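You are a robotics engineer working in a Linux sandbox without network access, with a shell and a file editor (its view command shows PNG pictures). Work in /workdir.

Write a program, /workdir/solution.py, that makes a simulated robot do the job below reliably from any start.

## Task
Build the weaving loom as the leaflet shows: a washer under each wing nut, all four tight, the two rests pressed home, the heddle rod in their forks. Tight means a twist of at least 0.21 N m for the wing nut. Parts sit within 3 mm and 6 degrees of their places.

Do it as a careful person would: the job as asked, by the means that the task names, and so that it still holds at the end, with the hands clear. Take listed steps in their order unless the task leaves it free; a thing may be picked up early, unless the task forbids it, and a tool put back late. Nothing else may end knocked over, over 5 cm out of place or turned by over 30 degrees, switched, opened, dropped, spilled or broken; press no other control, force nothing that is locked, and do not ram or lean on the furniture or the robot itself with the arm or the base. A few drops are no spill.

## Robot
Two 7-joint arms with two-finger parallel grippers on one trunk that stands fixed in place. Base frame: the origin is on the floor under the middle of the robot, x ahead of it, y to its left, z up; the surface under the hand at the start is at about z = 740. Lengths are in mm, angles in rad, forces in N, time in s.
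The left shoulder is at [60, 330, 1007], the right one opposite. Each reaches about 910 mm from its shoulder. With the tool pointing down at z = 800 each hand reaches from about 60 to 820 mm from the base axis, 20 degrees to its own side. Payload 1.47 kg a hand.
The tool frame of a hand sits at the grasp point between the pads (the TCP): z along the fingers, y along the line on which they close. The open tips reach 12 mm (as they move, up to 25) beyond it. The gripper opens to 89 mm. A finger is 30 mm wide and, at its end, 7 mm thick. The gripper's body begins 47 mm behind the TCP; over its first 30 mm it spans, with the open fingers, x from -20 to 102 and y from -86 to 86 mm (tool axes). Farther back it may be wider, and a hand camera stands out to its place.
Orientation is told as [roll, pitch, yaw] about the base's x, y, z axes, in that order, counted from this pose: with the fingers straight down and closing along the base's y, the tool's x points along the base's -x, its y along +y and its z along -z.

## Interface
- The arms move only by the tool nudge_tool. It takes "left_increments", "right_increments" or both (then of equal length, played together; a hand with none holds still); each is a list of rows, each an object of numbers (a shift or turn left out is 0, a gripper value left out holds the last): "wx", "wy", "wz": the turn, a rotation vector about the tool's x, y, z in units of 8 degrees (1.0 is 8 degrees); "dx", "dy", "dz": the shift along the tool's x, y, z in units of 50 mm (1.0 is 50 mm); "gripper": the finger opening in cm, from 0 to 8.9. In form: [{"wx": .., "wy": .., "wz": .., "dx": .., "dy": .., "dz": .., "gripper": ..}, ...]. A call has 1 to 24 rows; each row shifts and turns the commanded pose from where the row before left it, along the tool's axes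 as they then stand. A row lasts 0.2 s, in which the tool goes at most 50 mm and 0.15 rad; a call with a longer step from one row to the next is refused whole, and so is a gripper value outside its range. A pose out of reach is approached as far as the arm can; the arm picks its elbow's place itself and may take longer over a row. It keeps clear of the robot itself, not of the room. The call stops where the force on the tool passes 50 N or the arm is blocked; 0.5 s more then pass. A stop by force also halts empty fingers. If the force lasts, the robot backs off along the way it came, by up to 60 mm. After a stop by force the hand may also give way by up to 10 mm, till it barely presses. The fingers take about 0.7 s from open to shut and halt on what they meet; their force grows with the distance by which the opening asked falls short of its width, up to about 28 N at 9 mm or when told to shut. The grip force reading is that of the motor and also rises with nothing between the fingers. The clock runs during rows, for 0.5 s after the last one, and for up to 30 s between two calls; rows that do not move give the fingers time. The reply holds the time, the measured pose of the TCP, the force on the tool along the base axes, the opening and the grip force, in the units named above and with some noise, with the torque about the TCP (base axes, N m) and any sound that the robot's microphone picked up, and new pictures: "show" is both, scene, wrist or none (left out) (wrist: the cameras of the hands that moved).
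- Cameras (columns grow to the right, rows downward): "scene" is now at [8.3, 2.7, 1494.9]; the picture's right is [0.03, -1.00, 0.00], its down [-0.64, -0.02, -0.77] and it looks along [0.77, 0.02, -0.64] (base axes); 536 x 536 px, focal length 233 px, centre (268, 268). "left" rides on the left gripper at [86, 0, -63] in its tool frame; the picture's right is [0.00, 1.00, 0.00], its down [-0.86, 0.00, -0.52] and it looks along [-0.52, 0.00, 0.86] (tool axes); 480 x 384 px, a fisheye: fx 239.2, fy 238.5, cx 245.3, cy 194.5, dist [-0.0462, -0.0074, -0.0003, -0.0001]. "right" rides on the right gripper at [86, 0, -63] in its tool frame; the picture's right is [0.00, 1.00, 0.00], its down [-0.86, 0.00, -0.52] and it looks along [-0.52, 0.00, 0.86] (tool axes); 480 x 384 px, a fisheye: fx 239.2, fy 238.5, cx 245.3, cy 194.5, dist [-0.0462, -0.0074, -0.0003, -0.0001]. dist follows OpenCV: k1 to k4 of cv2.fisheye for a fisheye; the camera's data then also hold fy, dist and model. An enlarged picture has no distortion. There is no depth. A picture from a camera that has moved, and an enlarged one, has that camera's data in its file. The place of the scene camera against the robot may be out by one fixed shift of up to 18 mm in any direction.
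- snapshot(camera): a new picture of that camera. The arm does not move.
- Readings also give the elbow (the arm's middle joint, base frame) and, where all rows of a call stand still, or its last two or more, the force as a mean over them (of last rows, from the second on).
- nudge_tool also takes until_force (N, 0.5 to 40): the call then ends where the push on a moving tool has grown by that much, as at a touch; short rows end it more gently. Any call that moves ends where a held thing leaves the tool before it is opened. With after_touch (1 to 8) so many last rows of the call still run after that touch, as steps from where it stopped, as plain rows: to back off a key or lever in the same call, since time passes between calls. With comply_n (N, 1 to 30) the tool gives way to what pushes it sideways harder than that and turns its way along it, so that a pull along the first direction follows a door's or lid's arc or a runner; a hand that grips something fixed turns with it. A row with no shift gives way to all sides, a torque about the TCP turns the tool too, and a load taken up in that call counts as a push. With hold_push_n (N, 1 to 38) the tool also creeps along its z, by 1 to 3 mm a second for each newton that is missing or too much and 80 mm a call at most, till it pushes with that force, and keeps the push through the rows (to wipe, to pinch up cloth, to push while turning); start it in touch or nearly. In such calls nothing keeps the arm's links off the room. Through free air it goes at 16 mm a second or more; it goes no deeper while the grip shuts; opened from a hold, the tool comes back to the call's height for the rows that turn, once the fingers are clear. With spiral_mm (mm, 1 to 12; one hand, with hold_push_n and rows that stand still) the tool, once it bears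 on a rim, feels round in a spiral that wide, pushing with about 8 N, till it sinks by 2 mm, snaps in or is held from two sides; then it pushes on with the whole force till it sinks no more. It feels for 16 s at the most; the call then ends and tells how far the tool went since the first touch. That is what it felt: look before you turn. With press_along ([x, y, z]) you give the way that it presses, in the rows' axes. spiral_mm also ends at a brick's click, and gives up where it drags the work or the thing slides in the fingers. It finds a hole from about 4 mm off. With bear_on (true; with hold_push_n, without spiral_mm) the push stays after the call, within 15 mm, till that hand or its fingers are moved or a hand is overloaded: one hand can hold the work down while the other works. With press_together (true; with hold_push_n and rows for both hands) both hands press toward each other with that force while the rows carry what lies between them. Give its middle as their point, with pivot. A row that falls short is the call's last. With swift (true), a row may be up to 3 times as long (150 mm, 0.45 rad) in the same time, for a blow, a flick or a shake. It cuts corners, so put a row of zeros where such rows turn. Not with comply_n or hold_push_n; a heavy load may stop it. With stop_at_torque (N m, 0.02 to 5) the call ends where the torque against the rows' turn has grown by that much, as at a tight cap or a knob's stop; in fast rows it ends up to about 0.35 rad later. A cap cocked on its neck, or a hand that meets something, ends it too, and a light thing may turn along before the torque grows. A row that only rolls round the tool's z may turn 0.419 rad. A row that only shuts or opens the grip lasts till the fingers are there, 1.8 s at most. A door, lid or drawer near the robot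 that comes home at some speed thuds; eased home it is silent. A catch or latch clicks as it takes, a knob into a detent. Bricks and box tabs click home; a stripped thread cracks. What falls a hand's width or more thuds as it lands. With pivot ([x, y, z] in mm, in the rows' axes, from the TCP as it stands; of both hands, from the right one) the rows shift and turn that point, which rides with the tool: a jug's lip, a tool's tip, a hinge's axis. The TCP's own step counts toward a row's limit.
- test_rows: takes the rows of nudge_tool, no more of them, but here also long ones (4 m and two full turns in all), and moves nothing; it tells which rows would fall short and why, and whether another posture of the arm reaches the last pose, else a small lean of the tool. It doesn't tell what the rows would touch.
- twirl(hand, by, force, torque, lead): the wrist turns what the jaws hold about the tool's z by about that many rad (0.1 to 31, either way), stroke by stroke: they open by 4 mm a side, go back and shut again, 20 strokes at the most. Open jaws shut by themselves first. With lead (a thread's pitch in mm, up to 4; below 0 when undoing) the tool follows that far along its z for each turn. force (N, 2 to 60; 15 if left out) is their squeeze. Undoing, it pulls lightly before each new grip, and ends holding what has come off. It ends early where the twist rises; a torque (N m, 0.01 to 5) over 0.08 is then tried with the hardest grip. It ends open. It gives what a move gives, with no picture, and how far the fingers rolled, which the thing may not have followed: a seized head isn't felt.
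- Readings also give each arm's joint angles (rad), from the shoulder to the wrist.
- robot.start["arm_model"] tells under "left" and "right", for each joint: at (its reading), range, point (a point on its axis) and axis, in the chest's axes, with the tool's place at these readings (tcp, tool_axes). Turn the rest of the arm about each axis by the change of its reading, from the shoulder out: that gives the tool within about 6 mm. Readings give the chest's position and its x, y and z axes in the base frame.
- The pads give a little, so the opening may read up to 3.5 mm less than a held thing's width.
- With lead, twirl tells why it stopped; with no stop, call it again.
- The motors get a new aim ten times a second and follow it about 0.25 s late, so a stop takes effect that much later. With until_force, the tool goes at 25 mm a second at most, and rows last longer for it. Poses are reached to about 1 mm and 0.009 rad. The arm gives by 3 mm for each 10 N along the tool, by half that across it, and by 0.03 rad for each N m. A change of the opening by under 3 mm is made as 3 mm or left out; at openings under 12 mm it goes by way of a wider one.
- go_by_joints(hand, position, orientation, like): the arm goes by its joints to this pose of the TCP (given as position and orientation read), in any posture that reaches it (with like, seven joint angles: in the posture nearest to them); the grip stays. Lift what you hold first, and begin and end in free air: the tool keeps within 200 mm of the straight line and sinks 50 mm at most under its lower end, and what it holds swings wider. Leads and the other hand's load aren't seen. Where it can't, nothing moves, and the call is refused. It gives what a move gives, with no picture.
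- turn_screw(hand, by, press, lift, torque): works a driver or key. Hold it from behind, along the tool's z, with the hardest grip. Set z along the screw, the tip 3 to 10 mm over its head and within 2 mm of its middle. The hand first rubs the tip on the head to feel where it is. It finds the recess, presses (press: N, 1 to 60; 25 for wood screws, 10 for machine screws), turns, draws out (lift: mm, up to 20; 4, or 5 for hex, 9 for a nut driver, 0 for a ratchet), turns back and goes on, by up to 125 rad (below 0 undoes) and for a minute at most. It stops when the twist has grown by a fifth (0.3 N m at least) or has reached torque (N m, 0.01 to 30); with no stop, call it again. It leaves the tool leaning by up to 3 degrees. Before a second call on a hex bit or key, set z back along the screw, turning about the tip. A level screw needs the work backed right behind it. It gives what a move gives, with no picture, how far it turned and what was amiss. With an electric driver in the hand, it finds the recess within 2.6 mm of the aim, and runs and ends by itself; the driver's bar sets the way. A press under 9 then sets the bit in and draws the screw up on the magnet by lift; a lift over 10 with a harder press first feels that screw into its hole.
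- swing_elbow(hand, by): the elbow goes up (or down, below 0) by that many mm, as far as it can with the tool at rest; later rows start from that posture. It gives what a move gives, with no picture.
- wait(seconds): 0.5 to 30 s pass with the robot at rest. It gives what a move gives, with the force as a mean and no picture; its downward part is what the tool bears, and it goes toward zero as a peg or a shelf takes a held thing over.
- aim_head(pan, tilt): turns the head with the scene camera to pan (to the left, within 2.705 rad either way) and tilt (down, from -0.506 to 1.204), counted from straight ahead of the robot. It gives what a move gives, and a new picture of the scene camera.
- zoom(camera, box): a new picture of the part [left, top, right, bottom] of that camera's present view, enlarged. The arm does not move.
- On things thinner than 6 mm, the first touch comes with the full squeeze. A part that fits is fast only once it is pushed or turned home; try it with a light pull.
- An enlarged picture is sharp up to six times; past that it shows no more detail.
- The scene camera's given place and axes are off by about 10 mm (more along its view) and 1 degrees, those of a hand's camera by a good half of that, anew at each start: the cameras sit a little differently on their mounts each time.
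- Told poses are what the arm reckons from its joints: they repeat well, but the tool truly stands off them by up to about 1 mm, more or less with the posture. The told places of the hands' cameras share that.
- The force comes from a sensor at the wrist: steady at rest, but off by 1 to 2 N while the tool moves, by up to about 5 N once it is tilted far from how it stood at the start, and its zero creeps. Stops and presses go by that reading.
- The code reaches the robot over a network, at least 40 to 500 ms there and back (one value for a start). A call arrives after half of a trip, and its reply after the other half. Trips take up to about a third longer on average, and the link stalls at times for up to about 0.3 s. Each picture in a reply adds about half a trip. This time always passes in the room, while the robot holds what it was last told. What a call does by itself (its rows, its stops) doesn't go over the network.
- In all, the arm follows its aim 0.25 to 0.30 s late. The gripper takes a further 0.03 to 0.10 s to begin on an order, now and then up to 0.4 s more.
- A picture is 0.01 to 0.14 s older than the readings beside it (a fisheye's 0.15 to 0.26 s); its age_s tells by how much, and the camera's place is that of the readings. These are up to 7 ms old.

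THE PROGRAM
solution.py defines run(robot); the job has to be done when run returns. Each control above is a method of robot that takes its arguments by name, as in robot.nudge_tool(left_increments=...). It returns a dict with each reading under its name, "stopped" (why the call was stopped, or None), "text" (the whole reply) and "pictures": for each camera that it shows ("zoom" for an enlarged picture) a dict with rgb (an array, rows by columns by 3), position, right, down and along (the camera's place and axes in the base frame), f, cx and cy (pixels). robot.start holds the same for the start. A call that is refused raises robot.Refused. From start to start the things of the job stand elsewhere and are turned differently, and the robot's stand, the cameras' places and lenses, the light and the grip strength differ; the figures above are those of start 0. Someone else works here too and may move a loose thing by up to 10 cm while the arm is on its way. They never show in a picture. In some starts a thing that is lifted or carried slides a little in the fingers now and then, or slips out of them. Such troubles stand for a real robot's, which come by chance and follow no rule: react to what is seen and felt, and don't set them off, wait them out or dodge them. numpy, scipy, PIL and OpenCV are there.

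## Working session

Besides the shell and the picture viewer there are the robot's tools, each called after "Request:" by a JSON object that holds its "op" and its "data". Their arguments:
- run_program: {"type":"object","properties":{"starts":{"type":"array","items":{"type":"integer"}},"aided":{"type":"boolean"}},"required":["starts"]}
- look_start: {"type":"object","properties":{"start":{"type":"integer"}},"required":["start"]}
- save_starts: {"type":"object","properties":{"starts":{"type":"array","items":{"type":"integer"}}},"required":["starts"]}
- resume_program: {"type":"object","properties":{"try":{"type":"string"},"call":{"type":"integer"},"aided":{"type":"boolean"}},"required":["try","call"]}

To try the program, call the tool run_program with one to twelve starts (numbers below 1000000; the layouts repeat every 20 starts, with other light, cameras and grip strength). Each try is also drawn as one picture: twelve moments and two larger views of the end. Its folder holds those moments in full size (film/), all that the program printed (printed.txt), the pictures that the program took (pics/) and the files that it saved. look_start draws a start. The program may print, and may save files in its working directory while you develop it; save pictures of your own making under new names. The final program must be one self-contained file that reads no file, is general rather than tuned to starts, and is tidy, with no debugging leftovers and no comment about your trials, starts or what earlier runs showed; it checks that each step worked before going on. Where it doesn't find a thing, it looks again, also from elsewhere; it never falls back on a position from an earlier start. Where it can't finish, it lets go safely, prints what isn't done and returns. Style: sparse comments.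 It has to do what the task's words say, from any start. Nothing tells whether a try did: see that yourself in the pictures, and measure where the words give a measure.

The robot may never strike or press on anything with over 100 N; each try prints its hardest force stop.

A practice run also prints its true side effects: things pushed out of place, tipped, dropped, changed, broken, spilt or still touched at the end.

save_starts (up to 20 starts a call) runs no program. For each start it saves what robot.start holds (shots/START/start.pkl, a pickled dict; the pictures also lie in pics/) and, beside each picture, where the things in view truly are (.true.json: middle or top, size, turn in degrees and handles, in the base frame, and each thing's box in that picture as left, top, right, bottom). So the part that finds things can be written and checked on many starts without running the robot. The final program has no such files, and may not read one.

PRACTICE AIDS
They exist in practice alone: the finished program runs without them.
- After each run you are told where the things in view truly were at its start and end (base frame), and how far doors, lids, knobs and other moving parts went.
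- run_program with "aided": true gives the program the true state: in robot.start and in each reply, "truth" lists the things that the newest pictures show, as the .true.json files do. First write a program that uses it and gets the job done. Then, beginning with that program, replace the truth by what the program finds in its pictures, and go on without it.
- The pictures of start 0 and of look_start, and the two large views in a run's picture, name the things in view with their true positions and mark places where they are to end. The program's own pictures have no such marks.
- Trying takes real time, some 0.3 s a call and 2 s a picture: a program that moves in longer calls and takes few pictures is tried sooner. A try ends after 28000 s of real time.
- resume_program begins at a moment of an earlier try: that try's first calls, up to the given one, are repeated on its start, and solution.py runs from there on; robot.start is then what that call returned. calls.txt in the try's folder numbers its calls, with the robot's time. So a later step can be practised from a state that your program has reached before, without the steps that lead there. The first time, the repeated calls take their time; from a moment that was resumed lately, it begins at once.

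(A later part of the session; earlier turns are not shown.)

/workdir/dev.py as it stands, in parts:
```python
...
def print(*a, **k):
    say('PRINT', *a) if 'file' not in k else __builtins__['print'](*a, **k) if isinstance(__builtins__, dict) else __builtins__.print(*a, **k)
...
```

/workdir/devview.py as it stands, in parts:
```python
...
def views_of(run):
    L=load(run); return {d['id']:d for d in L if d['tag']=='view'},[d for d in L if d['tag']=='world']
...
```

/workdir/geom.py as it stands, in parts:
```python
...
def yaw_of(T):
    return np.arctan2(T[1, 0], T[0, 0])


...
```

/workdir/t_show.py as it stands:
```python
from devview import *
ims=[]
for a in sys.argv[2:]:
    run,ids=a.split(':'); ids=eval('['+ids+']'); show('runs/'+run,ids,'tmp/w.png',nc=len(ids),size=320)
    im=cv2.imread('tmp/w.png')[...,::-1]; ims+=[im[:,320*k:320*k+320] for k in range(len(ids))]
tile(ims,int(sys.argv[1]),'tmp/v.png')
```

View /workdir/tmp/v.png

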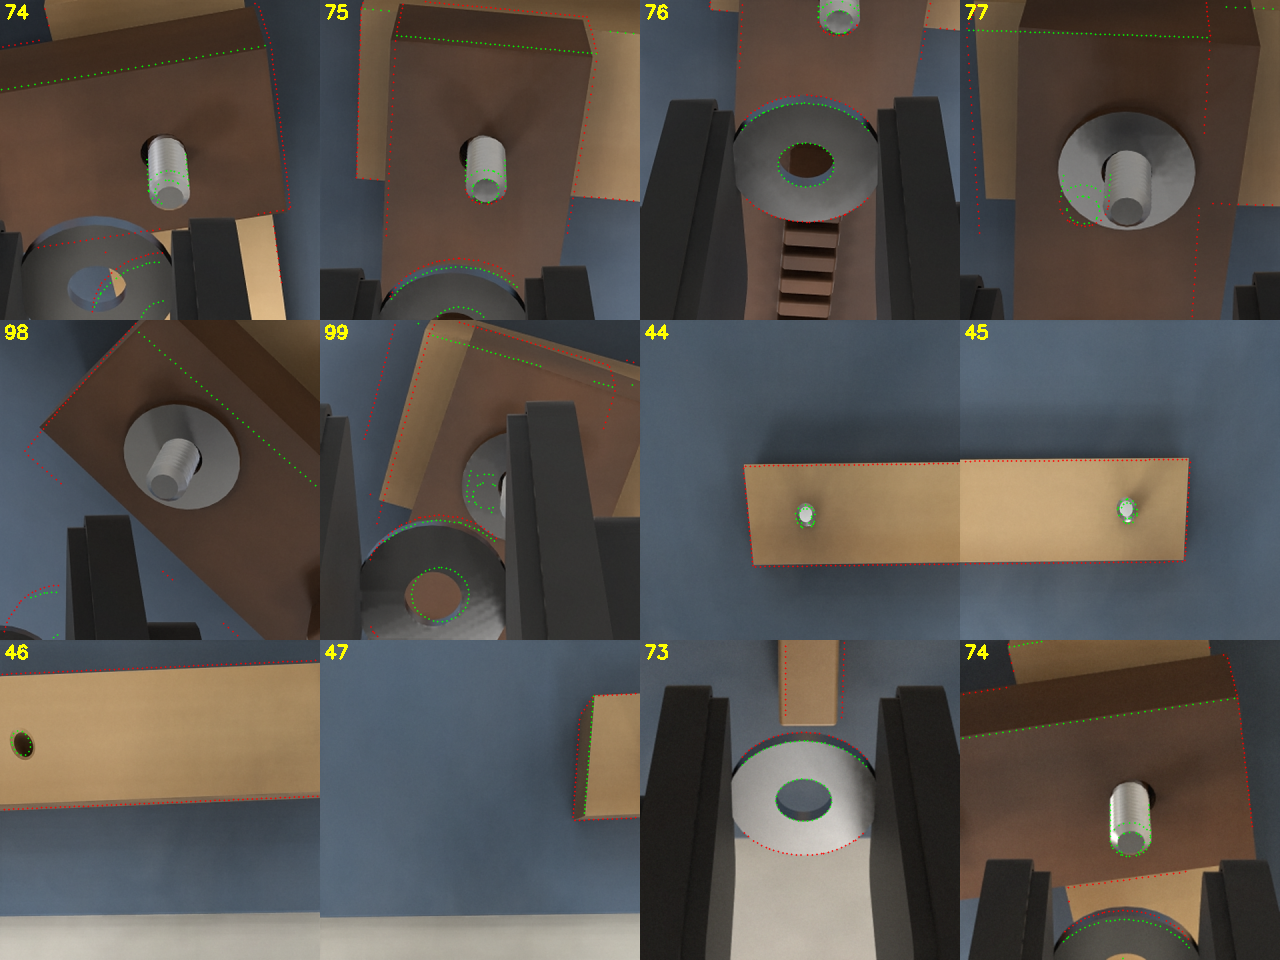

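```bash
cd /workdir && ./lg 021_start147 540 1000 200
```

```text
 544.1 #350 lower -2.60 miss [-0.15 -0.14] F [0.2 -0.2 0.9] w 2.7
 548.9 #351 hold_push_n=3 [675.6 320.6 826.] aim [-0.5 -1.6 0.3] w 2.7 F [0.2 -0.7 2.9] M -0.01 J7 -2.454
 550.4 #352 STEP 11 run down wing nut 1
 553.2 #354 gauge v105 4.53 met 0.73 <wing nut [674.9 321.5 791.] yaw -153.4 tilt 0.0>
 560.6 #357 stop_at_torque=0.07 [675.1 321.5 826.7] aim [-0.1 -0.3 1.6] w 8.6 F [0.4 -0.7 0.1] M 0.0 J7 -2.655
 565.2 #360 gauge v106 4.19 met 0.73 <wing nut [674.3 322.1 790.7] yaw -156.3 tilt 0.0>
 572.5 #364 grip 8 2.7
 578.1 #365 stop_at_torque=0.07 [673.7 322.6 825.5] aim [0.4 0.2 0.4] w 2.7 F [0.2 -0.4 0.6] M 0.01 J7 -2.459
 582.6 #368 gauge v107 3.18 met 0.80 <wing nut [673.8 323.9 789.7] yaw -154.8 tilt 0.0>
 591.2 #372 stop_at_torque=0.07 [674.3 323.6 825.8] aim [-0.7 0.3 -1.] w 8.6 F [0. -0.1 0.2] M 0.0 J7 -2.644
 595.7 #375 gauge v108 2.43 met 0.38 <wing nut [672.9 324.2 789.3] yaw -155.5 tilt 0.0>
 604.5 #378 stop_at_torque=0.07 [672.5 324.3 824.4] aim [0.5 -0.2 0.8] w 2.7 F [0.1 -0.2 0.8] M -0.02 J7 -2.653
 609.0 #381 gauge v109 1.89 met 0.33 <wing nut [670.9 325.2 788.8] yaw -167.0 tilt 0.0>
 619.5 #386 stop_at_torque=0.07 [671.8 324.8 825.1] aim [-0.2 0.2 -0.3] w 8.6 F [0. -0.4 0.3] M 0.0 J7 -2.66
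 624.0 #389 gauge v110 0.40 met 0.36 <wing nut [671.3 325.8 788.] yaw -156.9 tilt 0.0>
 637.9 #392 stop_at_torque=0.07 [671.9 326.4 823.5] aim [-0.1 -0.5 0.1] w 2.7 F [0.2 -0.6 0.7] M -0.02 J7 -1.836
 640.7 #393 stop_at_torque=0.07 [671.6 325.8 823.4] aim [0.2 0.1 0.2] w 2.7 F [0.3 -1.1 0.6] M -0.02 J7 -2.658
 645.1 #396 gauge v111 -0.11 met 0.32 <wing nut [670.5 326.9 787.7] yaw -166.8 tilt 0.0>
 657.6 #400 stop_at_torque=0.07 [670.4 326.9 823.2] aim [0.3 -0.4 0.1] w 8.6 F [0.9 0.3 0.8] M 0.0 J7 -1.946
 660.0 #401 stop_at_torque=0.07 [670.9 326.5 823.1] aim [-0.2 -0. 0.2] w 8.6 F [-0.1 -0.5 0.7] M 0.0 J7 -2.667
 664.5 #404 gauge v112 -0.54 met 0.30 <wing nut [669.7 327.4 787.1] yaw -156.9 tilt 0.0>
 676.4 #407 stop_at_torque=0.07 [670.2 327.5 822.6] aim [-0.1 -0.4 0.2] w 2.7 F [0. -0.5 0.5] M -0.01 J7 -1.838
 679.4 #408 stop_at_torque=0.07 [670.3 327.3 822.6] aim [-0.2 -0.2 0.2] w 2.7 F [0.1 -0.1 0.4] M -0.02 J7 -2.651
 683.7 #411 gauge v113 -1.25 met 0.33 <wing nut [669.6 328.7 786.4] yaw -166.6 tilt 0.0>
 699.6 #415 stop_at_torque=0.07 [669.8 328.6 821.8] aim [0.5 0.1 -0.2] w 8.6 F [0. -0.4 0.6] M -0.01 J7 -1.95
 702.0 #416 stop_at_torque=0.07 [669.8 329. 821.8] aim [0.5 -0.3 -0.2] w 8.6 F [-0.3 -0.2 0.7] M 0.0 J7 -2.665
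 706.5 #419 gauge v114 -1.71 met 0.30 <wing nut [669.2 330.1 786.] yaw -156.7 tilt 0.0>
 712.6 #422 ! nudge_tool stopped in row 5 (left hand): the torque grew by the amount asked; the commanded pose is now the measured one | q 
 712.6 #422 stop_at_torque=0.07 [669.2 329.7 821.8] aim [0. 0. 0.] w 2.7 F [-0.2 -0.6 0.6] M -0.09 J7 0.061
 714.1 #424 gauge v115 -1.83 met 0.26 <wing nut [669.4 330.8 786.] yaw 4.7 tilt 0.0>
 714.1 #424 TRUTH rail [672.0, 212.0, 773.0] y-89.0 t0; beam [583.0, 89.0, 781.0] y3.0 t0; beam [579.0, 325.0, 781.0] y3.0 t0; nut [670.0, 330.0, 795.0] y-176.0 t0; rail [490.0, 202.0, 773.0] y-89.0 t
 714.1 #424 STEP 12 start wing nut 2
 714.1 #424 first_carry -> (<[706. -232. 754.] right c4.2 w32+9 p0/r-0->p75 [401. 26. 745.]> True) 2.4s
 730.2 #430 inspect v116 r <wing nut [712.5 -232.1 758.3] yaw 95.7 tilt 117.9> d [-0.5 -0.6 0.6 -2.7 -2.7 -1.4] met 0.67
 730.2 #430 clasp <[705. -233. 754.] right c4.7 w32+5 p0/r0->p77 [401. 26. 745.]>
 740.7 #436 lower -1.10 miss [-0.18 -0.24] F [0.2 -0.7 2.7] w 37.4
 742.2 #437 grip 22.8 32.0
 744.4 #439 regard v117 r w 32.0 [-24.6 -0.4 17.] yaw 90.5 tilt 64.7 d [-0.4 2.3 -0.6 4. 1.5 -3.] met 0.85
 744.4 #439 put <[706. -233. 796.] right c4.7 w32+5 p0/r0->p77 [401. 26. 745.]>
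 750.1 #442 PRINT a wing nut has slipped out of the hand
 750.1 #442 survey
 771.1 #468 refit v118 [3.3 -3.4 -3.9] 0.9 met 0.75
 771.1 #468 stock board [639.19 170.16 749. -0. 0. -0.19] [1.9 2.88 -4.06 -1.13 0.53 0.37] [-1.96 5.07 10.32 0.54 0.56 0.24]
 771.1 #468 study <wing nut [621.3 -143.6 756.9] yaw 135.9 tilt 99.6>
 791.4 #473 v136 met 0.71 <wing nut [620.8 -142.8 756.1] yaw 136.5 tilt 98.4>
 791.4 #473 study <wing nut [668.2 -272.1 755.7] yaw 87.2 tilt 86.7>
 799.8 #478 v138 met 0.73 <wing nut [672.2 -278.4 747.2] yaw 81.3 tilt 88.9>
 799.8 #478 study <wing nut [747.6 -108.3 756.2] yaw 152.3 tilt 95.9>
 808.4 #483 v140 met 0.65 <wing nut [748.5 -107.9 756.2] yaw 149.5 tilt 98.6>
 808.4 #483 first_carry -> (<[615. -149. 755.] right c4.0 w32+9 p0/r1->p66 [402. 25. 744.]> True) 0.8s
 818.3 #486 inspect v142 r <wing nut [620.8 -144. 756.2] yaw 136.1 tilt 98.4> d [-0.7 -0.3 0.8 -0.2 0.3 2.3] met 0.76
 818.3 #486 clasp <[615. -150. 755.] right c2.6 w32+9 p0/r5->p67 [402. 25. 744.]>
 828.9 #492 lower -1.33 miss [-0.4 0.12] F [0. -1. 3.2] w 41.0
 830.9 #493 grip 22.8 32.0
 833.2 #495 regard v143 r w 32.0 [-20.2 0.4 20.2] yaw 87.9 tilt 80.8 d [0.4 1.4 -0.2 -0.5 -1.9 -10.2] met 0.85
 833.2 #495 put <[615. -149. 797.] right c2.6 w32+9 p0/r5->p67 [402. 25. 744.]>
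 839.9 #500 regard v144 r w 32.0 [-20.1 0.5 20.1] yaw 86.5 tilt 80.7 d [0.1 -0.1 0. 0.1 -1.9 -2.5] met 0.81
 844.8 #502 lower -0.54 miss [0.72 -0.46] F [0.6 -1.6 -0.6] w 32.0
 848.7 #505 inspect v145 r <wing nut [401.9 24. 743.4] yaw -155.3 tilt 32.8> d [0. 0. 0. 0. 0. 0.] met 0.19
 848.7 #505 PRINT a wing nut is not where it was
 853.1 #507 survey
 874.1 #533 refit v146 [-0.6 -3. 1.6] -0.1 met 0.76
 874.1 #533 stock board [639.19 170.16 749. -0. 0. -0.19] [1.9 2.88 -4.06 -1.13 0.53 0.37] [-1.96 5.07 10.32 0.54 0.56 0.24]
 874.1 #533 study <wing nut [747.7 -107.2 757.2] yaw 153.4 tilt 108.1>
 895.7 #538 v164 met 0.62 <wing nut [748.8 -107.8 756.2] yaw 149.4 tilt 98.4>
 895.7 #538 study <wing nut [669.5 -274.9 753.] yaw 83.6 tilt 91.3>
 904.6 #543 v166 met 0.76 <wing nut [672.3 -278.7 747.3] yaw 81.1 tilt 89.5>
 904.6 #543 study <wing nut [401.9 29. 741.4] yaw 17.4 tilt 11.2>
 914.4 #548 v168 met 0.56 <wing nut [400.7 27.3 740.] yaw -157.6 tilt 0.0>
 914.4 #548 first_carry -> (<[401. 27. 749.] left c0.8 w2+14 p0/r0->p0 [675. 90. 796.]> True) 0.0s
 928.2 #554 inspect v170 l <wing nut [400.8 28.2 740.] yaw -157.2 tilt 0.0> d [-0.4 -0.9 0. 0. 0. 0.7] met 0.69
 928.2 #554 clasp <[401. 28. 749.] left c0.3 w2+14 p0/r0->p-0 [675. 90. 796.]>
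 933.4 #556 lower -0.36 miss [0.5 -0.25] F [-0.1 -0.4 0.9] w 16.4
 934.6 #557 grip 0 2.7
 936.9 #559 regard v171 l w 2.7 [-0.3 -0. 34.3] yaw 179.9 tilt 179.4 d [-0. -0. -0.4 0.3 0.7 0.3] met 0.70
 950.4 #566 refit v172 [-1. 4.3 0.9] 1.0 met 0.54
 950.4 #567 regard v174 l w 2.7 [-0.3 0.1 34.3] yaw 179.9 tilt 179.1 d [-0. 0.1 0.1 0.3 0.3 -0.1] met 0.73
 956.2 #569 lower -1.27 miss [0.31 -0.14] F [-0.8 -0.1 3.2] w 2.7
 961.1 #570 hold_push_n=3 [673.2 93.2 825.5] aim [0.2 0.6 -0.6] w 2.7 F [-0.4 -0.3 3.1] M -0.01 J7 -2.473
 962.5 #571 STEP 13 run down wing nut 2
 965.3 #573 gauge v175 4.07 met 0.83 <wing nut [672.5 94.3 790.6] yaw 3.8 tilt 0.0>
 971.7 #576 stop_at_torque=0.07 [672.3 93.2 826.9] aim [-0. -0.1 0.4] w 8.6 F [0.2 -1.3 0.2] M -0.01 J7 -2.663
 976.4 #579 gauge v176 3.90 met 0.72 <wing nut [671.2 94.1 790.3] yaw -177.8 tilt 0.0>
 983.1 #582 stop_at_torque=0.07 [671.5 94.5 825.9] aim [-0.8 -0.6 0.3] w 2.7 F [-0.1 0.1 0.8] M -0.03 J7 -2.67
 987.5 #585 gauge v177 3.67 met 0.81 <wing nut [670.3 96. 790.] yaw 172.9 tilt 0.0>
```

```bash
cd /workdir && ./lg 021_start147 1095 1710 180 | grep -v 'stock\|study\|  v1\|  v2\|gauge\|stop_at' | head -60;  python3 t_show.py 4 021_start147:105,108,112,115,117,143,144,145,172,173,174,175
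```

```text
1106.8 #641 ! nudge_tool stopped in row 5 (left hand): the torque grew by the amount asked; the commanded pose is now the measured one | q 
1108.3 #643 TRUTH rail [664.0, 219.0, 773.0] y-90.0 t0; beam [574.0, 97.0, 781.0] y2.0 t0; beam [573.0, 334.0, 781.0] y2.0 t0; nut [665.0, 101.0, 795.0] y-14.0 t0; rail [482.0, 212
1108.3 #643 STEP 14 start wing nut 3
1108.3 #643 first_carry -> (<[745. -115. 755.] right c4.2 w32+9 p-0/r-2->p67 [402. 25. 744.]> True) 0.8s
1127.2 #651 inspect v186 r <wing nut [748.8 -109.1 756.1] yaw 150.5 tilt 98.2> d [-0.6 -0. 1.2 0.2 -1. -5.6] met 0.66
1127.2 #651 clasp <[745. -117. 755.] right c2.4 w32+9 p0/r-5->p66 [402. 25. 744.]>
1132.8 #653 lower -1.37 miss [0.18 0.27] F [0.2 -1.1 2.8] w 41.0
1134.7 #654 grip 22.8 32.0
1136.9 #656 regard v187 r w 32.0 [-19.3 -0.3 20.] yaw 92.5 tilt 80.9 d [-0.3 1.4 -0.3 -1.4 2.4 12.3] met 0.83
1136.9 #656 put <[745. -116. 797.] right c2.4 w32+9 p0/r-5->p66 [402. 25. 744.]>
1144.0 #661 regard v188 r w 32.0 [-19.2 -0.3 19.9] yaw 93.3 tilt 80.7 d [-0. -0.1 0.1 -0.1 1.1 1.6] met 0.85
1148.7 #663 lower -0.47 miss [0.1 -0.01] F [0.4 -1.6 -0.2] w 32.0
1152.2 #666 inspect v189 r <wing nut [401.9 24.9 743.4] yaw -144.0 tilt 33.2> d [0. 0. 0. -0. -0. 0.] met 0.22
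1152.2 #666 PRINT a wing nut is not where it was
1156.5 #668 survey
1180.3 #694 refit v190 [3.8 0.1 -1.1] -1.8 met 0.71
1199.1 #699 v208 met 0.74 <wing nut [672. -278.7 747.4] yaw 81.3 tilt 89.7>
1207.5 #704 v210 met 0.40 <wing nut [401.1 27.6 740.] yaw 40.8 tilt 0.0>
1207.5 #704 first_carry -> (<[401. 28. 749.] left c0.9 w2+14 p-0/r-0->p-0 [480. 334. 796.]> True) 0.0s
1218.5 #710 inspect v212 l <wing nut [401.2 27.2 740.] yaw 40.9 tilt 0.0> d [-0.1 -0.4 0. 0. -0. 0.3] met 0.60
1218.5 #710 clasp <[401. 27. 749.] left c0.4 w2+14 p0/r0->p0 [480. 334. 796.]>
1228.7 #716 lower -0.66 miss [-0.42 -0.01] F [0.4 -0.8 0.6] w 16.8
1229.9 #717 grip 0 0.0
1241.9 #725 PRINT a wing nut is not where it was
1241.9 #725 survey
1259.3 #750 refit v215 [0.7 1.3 -2.5] 0.1 met 0.82
1277.5 #755 v233 met 0.72 <wing nut [671.8 -278.9 747.4] yaw 81.3 tilt 89.6>
1286.9 #760 v235 met 0.54 <wing nut [367.3 92.5 740.] yaw 29.8 tilt 0.0>
1286.9 #760 first_carry -> (<[367. 93. 749.] left c0.8 w2+14 p0/r0->p-0 [480. 335. 794.]> True) 0.0s
1301.7 #766 inspect v237 l <wing nut [367.3 93.5 740.] yaw 30.6 tilt 0.0> d [0.5 0.8 0. -0. -0. 1.4] met 0.64
1301.7 #766 clasp <[367. 93. 749.] left c0.3 w2+14 p0/r0->p-0 [480. 335. 794.]>
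1307.8 #769 lower 0.14 miss [-0.34 0.62] F [0. -0.1 1.] w 16.4
1309.1 #770 grip 0 2.7
1311.4 #772 regard v238 l w 2.7 [-0.2 0.1 34.4] yaw -0.2 tilt 179.4 d [-0.1 -0.1 0. -0.2 -0.6 0.3] met 0.71
1321.4 #779 refit v239 [-0. 0. 0.] -0.0 met 0.19
1321.4 #779 PRINT the frame is not where it was
1321.4 #779 put_back left
1332.3 #784 lower -0.05 miss [0.2 -0.1] F [-0.9 0.2 3.4] w 2.7
1335.8 #786 survey
1352.5 #811 refit v241 [-0.4 -3.1 2.3] -0.2 met 0.72
1374.1 #816 v259 met 0.60 <wing nut [366.9 92.7 740.] yaw 30.6 tilt 0.0>
1384.5 #822 v261 met 0.76 <wing nut [672.1 -278.7 747.3] yaw 81.5 tilt 89.6>
1384.5 #822 first_carry -> (<[367. 93. 749.] left c0.8 w2+14 p0/r0->p0 [480. 333. 796.]> True) 0.0s
1397.5 #827 inspect v263 l <wing nut [367. 93.6 740.] yaw 30.7 tilt 0.0> d [0.6 0.7 0. -0. -0. 0.3] met 0.64
1397.5 #827 clasp <[367. 94. 749.] left c0.3 w2+14 p0/r0->p-0 [480. 333. 796.]>
1407.5 #833 lower -0.66 miss [-0.72 -0.12] F [0. -0.3 0.5] w 16.4
1409.0 #834 grip 0 2.7
1411.2 #836 regard v264 l w 2.7 [-0.1 0. 33.8] yaw -0.1 tilt 179.5 d [-0.5 -0. -0.2 -0.6 -0.1 0.5] met 0.82
1421.4 #843 refit v265 [0. -2.7 1.7] 0.1 met 0.51
1421.4 #844 regard v267 l w 2.7 [-0.1 -0. 33.9] yaw -0.1 tilt 179.7 d [-0.1 0.1 -0.1 0.4 -0.1 0.1] met 0.82
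1428.4 #847 lower -2.56 miss [-0.38 -0.32] F [0.5 -0.8 1.6] w 2.7
1433.3 #848 hold_push_n=3 [480.5 329.9 825.1] aim [-0.8 -0.2 1.] w 2.7 F [-0.2 -0.4 3.6] M 0.0 J7 -2.909
1434.7 #849 STEP 15 run down wing nut 3
1550.7 #897 PRINT a wing nut does not run down its thread
1554.2 #899 survey
1573.4 #923 refit v275 [-1.1 -0.1 -0.] -0.3 met 0.83
1602.4 #932 lower 0.12 miss [0.9 0.98] F [-0.1 -0.4 0.6] w 42.1
1632.2 #944 ! nudge_tool stopped in row 6 (left hand): the torque grew by the amount asked; the commanded pose is now the measured one | q 
1633.8 #946 TRUTH rail [660.0, 221.0, 773.0] y-90.0 t0; beam [569.0, 100.0, 781.0] y2.0 t0; beam [569.0, 336.0, 781.0] y2.0 t0; nut [476.0, 333.0, 795.0] y-176.0 t0; rail [476.0, 2
1633.8 #946 STEP 16 start wing nut 4
```

View /workdir/tmp/v.png

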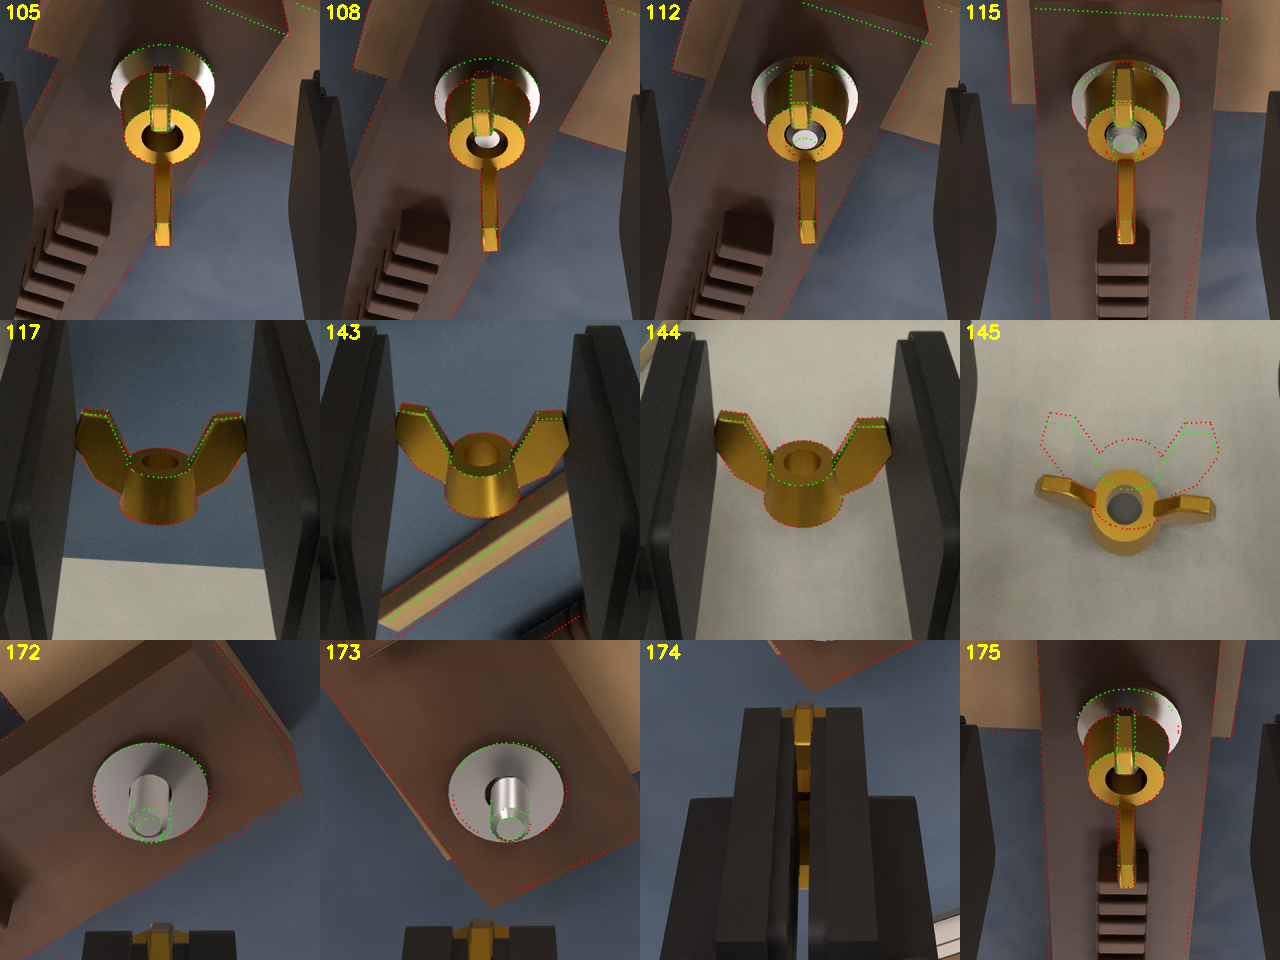

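```bash
cd /workdir && ./lg 021_start142 150 220 150; echo; ./lg 021_start144 225 300 150 | grep -v first_c; echo; ./lg 021_start148 405 480 150
```

```text
 155.1 #128 lower 0.08 miss [-0.28 -0.5] F [-0.1 0.2 0.] w 43.6
 156.2 #129 grip 21 29.9
 158.2 #132 regard v50 l w 29.9 [-0.1 0.1 27.7] yaw 0.1 tilt 179.8 d [-0.5 -0.1 -0.3 0.4 0.1 0.2] met 0.99
 163.9 #137 regard v52 l w 29.9 [-0.1 0.1 27.7] yaw 0.1 tilt 179.4 d [-0. 0. 0. -0.8 0. -0.1] met 0.99
 163.9 #139 refit v54 [0.2 0.3 0.2] -0.3 met 0.95
 173.7 #146 lower 2.05 miss [-0.71 0.26] F [-0.3 0.4 -0.7] w 29.9
 178.0 #151 regard v56 l w 29.9 [-0.2 0. 27.6] yaw 0.2 tilt 179.7 d [-0. 0. 0.1 0.6 0.7 -0.1] met 1.00
 178.0 #153 refit v58 [-0.3 -0.9 0.3] 0.2 met 0.96
 187.6 #160 lower 2.71 miss [0.26 0.28] F [-0.5 0.3 0.1] w 29.9
 191.9 #165 regard v60 l w 29.9 [-0.2 0.1 27.6] yaw 0.1 tilt 179.4 d [-0. -0.1 0. -0.4 0.4 0.] met 1.00
 191.9 #167 refit v62 [-0.3 0. -0.2] 0.0 met 0.96
 201.4 #174 lower 3.36 miss [0.16 0.07] F [-0.2 0.5 0.1] w 29.9
 205.7 #179 regard v64 l w 29.9 [-0.3 -0. 27.5] yaw 0.1 tilt 179.1 d [-0.1 0.1 0.1 1. 0.8 0.] met 0.99
 205.7 #181 refit v66 [0.3 -0.4 0.3] -0.0 met 0.95
 215.3 #188 lower 3.30 miss [-0.44 -0.29] F [-0.1 0. 0.7] w 29.9
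 217.4 #189 PRINT a beam does not go onto its studs
 217.4 #189 put_back left

 250.0 #154 measure_rails -> [[0.41, 0.37], [-0.8, 0.38]] 0.6s
 250.0 #154 STEP 4 lay beam 1
 256.4 #158 inspect v56 l <beam [647.4 590.9 748.1] yaw 10.9 tilt 0.1> d [0.2 0.1 -1.1 -0.8 -0. 0.] met 0.99
 256.4 #158 clasp <[647. 591. 760.] left c0.8 w30+14 p-0/r-0->p-0 [585. 319. 769.]>
 268.8 #164 lower -0.20 miss [0.41 -0.42] F [-0.1 0.1 0.1] w 44.0
 270.2 #165 grip 21 30.0
 272.5 #168 regard v58 l w 30.0 [-1.8 -0.1 29.8] yaw 0.1 tilt 179.5 d [-0.9 0.1 0.5 -0.1 0.3 -0.1] met 0.85
 278.9 #173 regard v60 l w 30.0 [-1.6 0.1 29.5] yaw -0.1 tilt 178.6 d [0.2 -0.2 0.2 -0.5 1.4 0.3] met 0.62
 278.9 #175 refit v62 [0. -0.2 0.1] -0.0 met 0.92
 293.0 #182 lower -0.74 miss [-0.23 0.06] F [-0.4 0.1 -0.1] w 30.0
 295.9 #183 lower 0.26 miss [0.37 0.16] F [0. 0.2 2.] w 30.0
 299.7 #185 STEP 5 lay beam 2

 410.0 #238 lower -0.57 miss [-0.58 -0.08] F [-0.8 -0.1 0.] w 32.0
 411.4 #239 grip 9.1 18.0
 413.8 #241 regard v77 r w 18.0 [-0.4 -0. 22.3] yaw 0.4 tilt 179.9 d [-0.9 0. -0.1 -0.2 0. -0.5] met 0.99
 424.5 #248 refit v78 [1.5 -0.2 0.8] -0.2 met 0.63
 424.5 #249 regard v80 r w 18.0 [-3.6 -0.1 24.3] yaw 0.1 tilt 176.7 d [-3.2 0.1 -2. -0.4 -5.8 0.4] met 0.51
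 435.4 #255 lower 5.20 miss [0.27 -0.08] F [-0.8 -0.1 0.3] w 18.0
 444.2 #261 refit v81 [-0.7 -0. -0.3] 0.6 met 0.62
 444.2 #262 regard v83 r w 18.0 [-3.7 -0.2 24.2] yaw 0.6 tilt 178.7 d [-0. 0. 0.1 0. 3.7 -0.8] met 0.52
 455.1 #268 lower 5.33 miss [-0.48 0.17] F [-0.8 -0.1 0.4] w 18.0
 463.9 #274 refit v84 [0.3 -0.1 0.2] -0.2 met 0.82
 463.9 #275 regard v86 r w 18.0 [-0.3 0. 21.8] yaw -0.4 tilt 174.9 d [3.4 -0.2 2.4 -0.2 10.9 1.8] met 1.00
 475.1 #281 lower 0.54 miss [-0.4 -0.62] F [-0.8 0.2 0.7] w 18.0
 478.7 #284 PRINT a washer does not lie on its beam
 478.7 #284 survey
```

```bash
cd /workdir && ./lg 021_start142 125 148 150 | grep measure;  ./lg 021_start142 218 300 150 | grep 'refit\|lower\|measure'; ./lg 021_start144 300 350 150;  python3 t_show.py 4 021_start142:54,55,62,63 021_start148:77,80,83,86 021_start144:60,61,70,71
```

```text
 142.4 #118 measure_rails -> [[-1.02, -0.71], [-0.37, -0.71]] 0.6s
 225.5 #193 lower -1.02 miss [0.5 -0.1] F [0.9 0.4 1.9] w 29.9
 271.0 #232 lower -0.06 miss [0.59 -0.33] F [-0.5 0.3 0.2] w 44.3
 278.8 #243 refit v92 [0.5 -0.4 -1.2] -0.1 met 0.97
 288.4 #250 lower -1.04 miss [-0.62 0.05] F [-0.5 1. -0.7] w 29.9
 290.9 #251 lower -0.24 miss [0.28 -0.15] F [-0.3 0. -0.3] w 29.9
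 304.1 #190 inspect v64 l <beam [548.6 438. 748.1] yaw 7.0 tilt 0.1> d [-0. 0.1 -1.9 -0.1 0.9 -0.] met 0.99
 304.1 #190 clasp <[549. 438. 760.] left c0.8 w30+14 p0/r-0->p-0 [587. 83. 769.]>
 315.5 #196 lower 0.06 miss [-0.06 0.87] F [0.1 0.2 0.3] w 44.4
 317.1 #197 grip 21 30.0
 319.4 #200 regard v66 l w 30.0 [8.6 8.3 46.8] yaw -0.2 tilt 171.0 d [8.8 -8.2 -16.9 1.9 15.6 0.8] met 0.57
 327.9 #205 regard v68 l w 30.0 [9. 8.1 52.1] yaw -0.1 tilt 173.4 d [1.1 0.1 -5.1 -0.8 -4.1 -0.2] met 0.54
 327.9 #207 refit v70 [-0.2 0.3 -0.6] -0.0 met 0.90
 341.9 #214 lower -0.84 miss [0.41 0.06] F [-0.2 0.2 -0.6] w 30.0
 344.5 #215 lower 5.96 miss [0.51 -0.24] F [0.2 0.2 0.6] w 30.0
 348.7 #219 regard v72 l w 30.0 [9.8 8.1 60.5] yaw -0.1 tilt 168.5 d [1.8 0. -8.3 -0.9 8.7 -0.] met 0.53
 348.7 #221 refit v74 [0.1 -0.3 -0.4] -0.0 met 0.93
```

View /workdir/tmp/v.png

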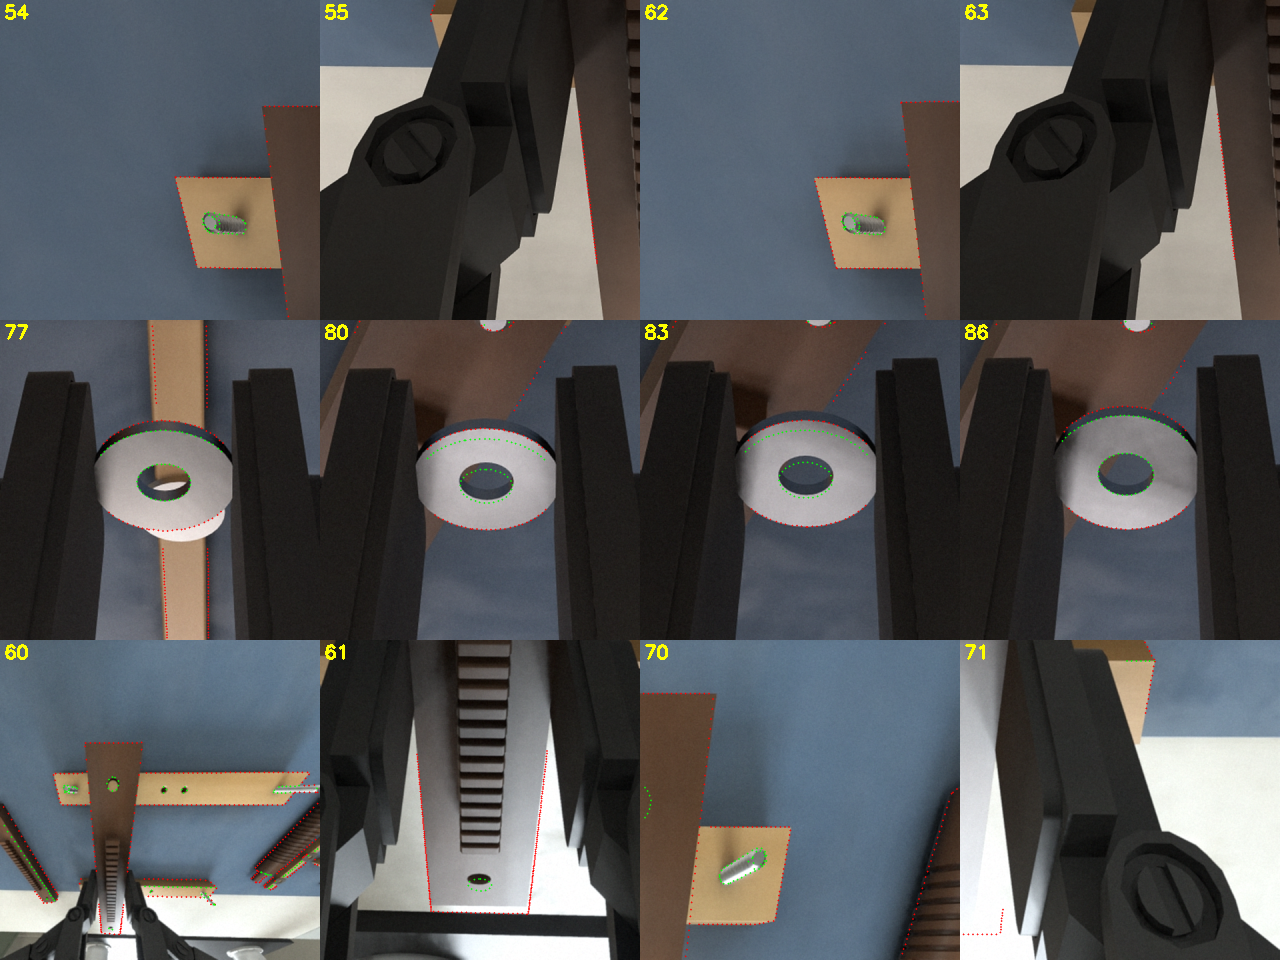

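```bash
cd /workdir && ./lg 021_start131 165 263 150 | grep -v 'first_c\|grip\|inspect'; python3 - <<'E'
from devview import *
V,W=views_of('runs/021_start131')
for i in (72,77):
  for k,T,b in V[i]['world']:
    if b and k!='holders': print(i,k,T[:3,3].round(1),round(np.degrees(yaw_of(T)),1))
E
```

```text
 167.2 #126 lower -0.25 miss [0.04 -0.27] F [0.1 0.1 -0.3] w 32.0
 170.4 #130 STEP 3 lay the rails true
 185.1 #141 measure_rails -> [[0.43, 0.15], [0.12, 0.15]] 0.6s
 185.1 #141 STEP 4 lay beam 1
 190.1 #145 clasp <[454. 321. 752.] left c0.3 w30+14 p0/r-0->p-0 [627. 329. 769.]>
 199.5 #151 lower -0.64 miss [-0.41 -0.04] F [0.6 -0.1 -0.4] w 43.7
 203.0 #155 regard v58 l w 30.0 [0.8 -0. 27.] yaw -180.0 tilt 179.6 d [-1. -0. -0.3 -0.2 -0.2 -0.2] met 1.00
 208.9 #160 regard v60 l w 30.0 [0.8 -0. 26.9] yaw -180.0 tilt 179.7 d [-0. 0. 0.1 0.3 0. 0.] met 1.00
 208.9 #162 refit v62 [-0.2 -0.2 0.1] 0.1 met 0.96
 219.5 #169 lower -0.80 miss [0.04 -0.68] F [0.5 0. -1.2] w 30.0
 222.2 #170 lower -0.30 miss [-0.36 0.02] F [0.3 -0.1 -0.2] w 30.0
 225.4 #172 STEP 5 lay beam 2
 230.0 #177 clasp <[612. 479. 761.] left c0.2 w30+14 p0/r-0->p-0 [628. 93. 769.]>
 237.0 #181 lower 0.06 miss [0.02 -0.49] F [0.5 0. -0.4] w 44.1
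 240.3 #185 regard v66 l w 30.0 [0.1 0. 27.4] yaw -179.9 tilt 179.5 d [-0.4 0. -0.3 -0.2 -0.2 -0.3] met 1.00
 246.1 #190 regard v68 l w 30.0 [0.1 0.1 27.4] yaw -179.9 tilt 179.2 d [-0. 0. 0. 0.4 0.1 0.] met 1.00
 246.1 #192 refit v70 [0.1 0.1 0.1] 0.1 met 0.93
 256.6 #199 lower -0.32 miss [0.24 -0.13] F [0.6 -0.6 -1.6] w 30.0
 259.3 #200 lower -0.32 miss [-0.36 -0.03] F [0.5 0. -0.2] w 30.0
 262.5 #202 STEP 6 put on washer 1
72 rail [719.4 211.8 749.2] 90.5
72 rail [535.6 210.3 749.4] 90.4
72 beam [626.5 329.1 769.2] 0.5
72 beam [628.5  93.1 769.4] 0.5
77 rail [719.5 212.4 748.4] 90.5
77 rail [535.8 210.8 748.6] 90.5
77 beam [626.6 329.6 768.4] 0.5
77 beam [628.7  93.7 768.6] 0.5
```

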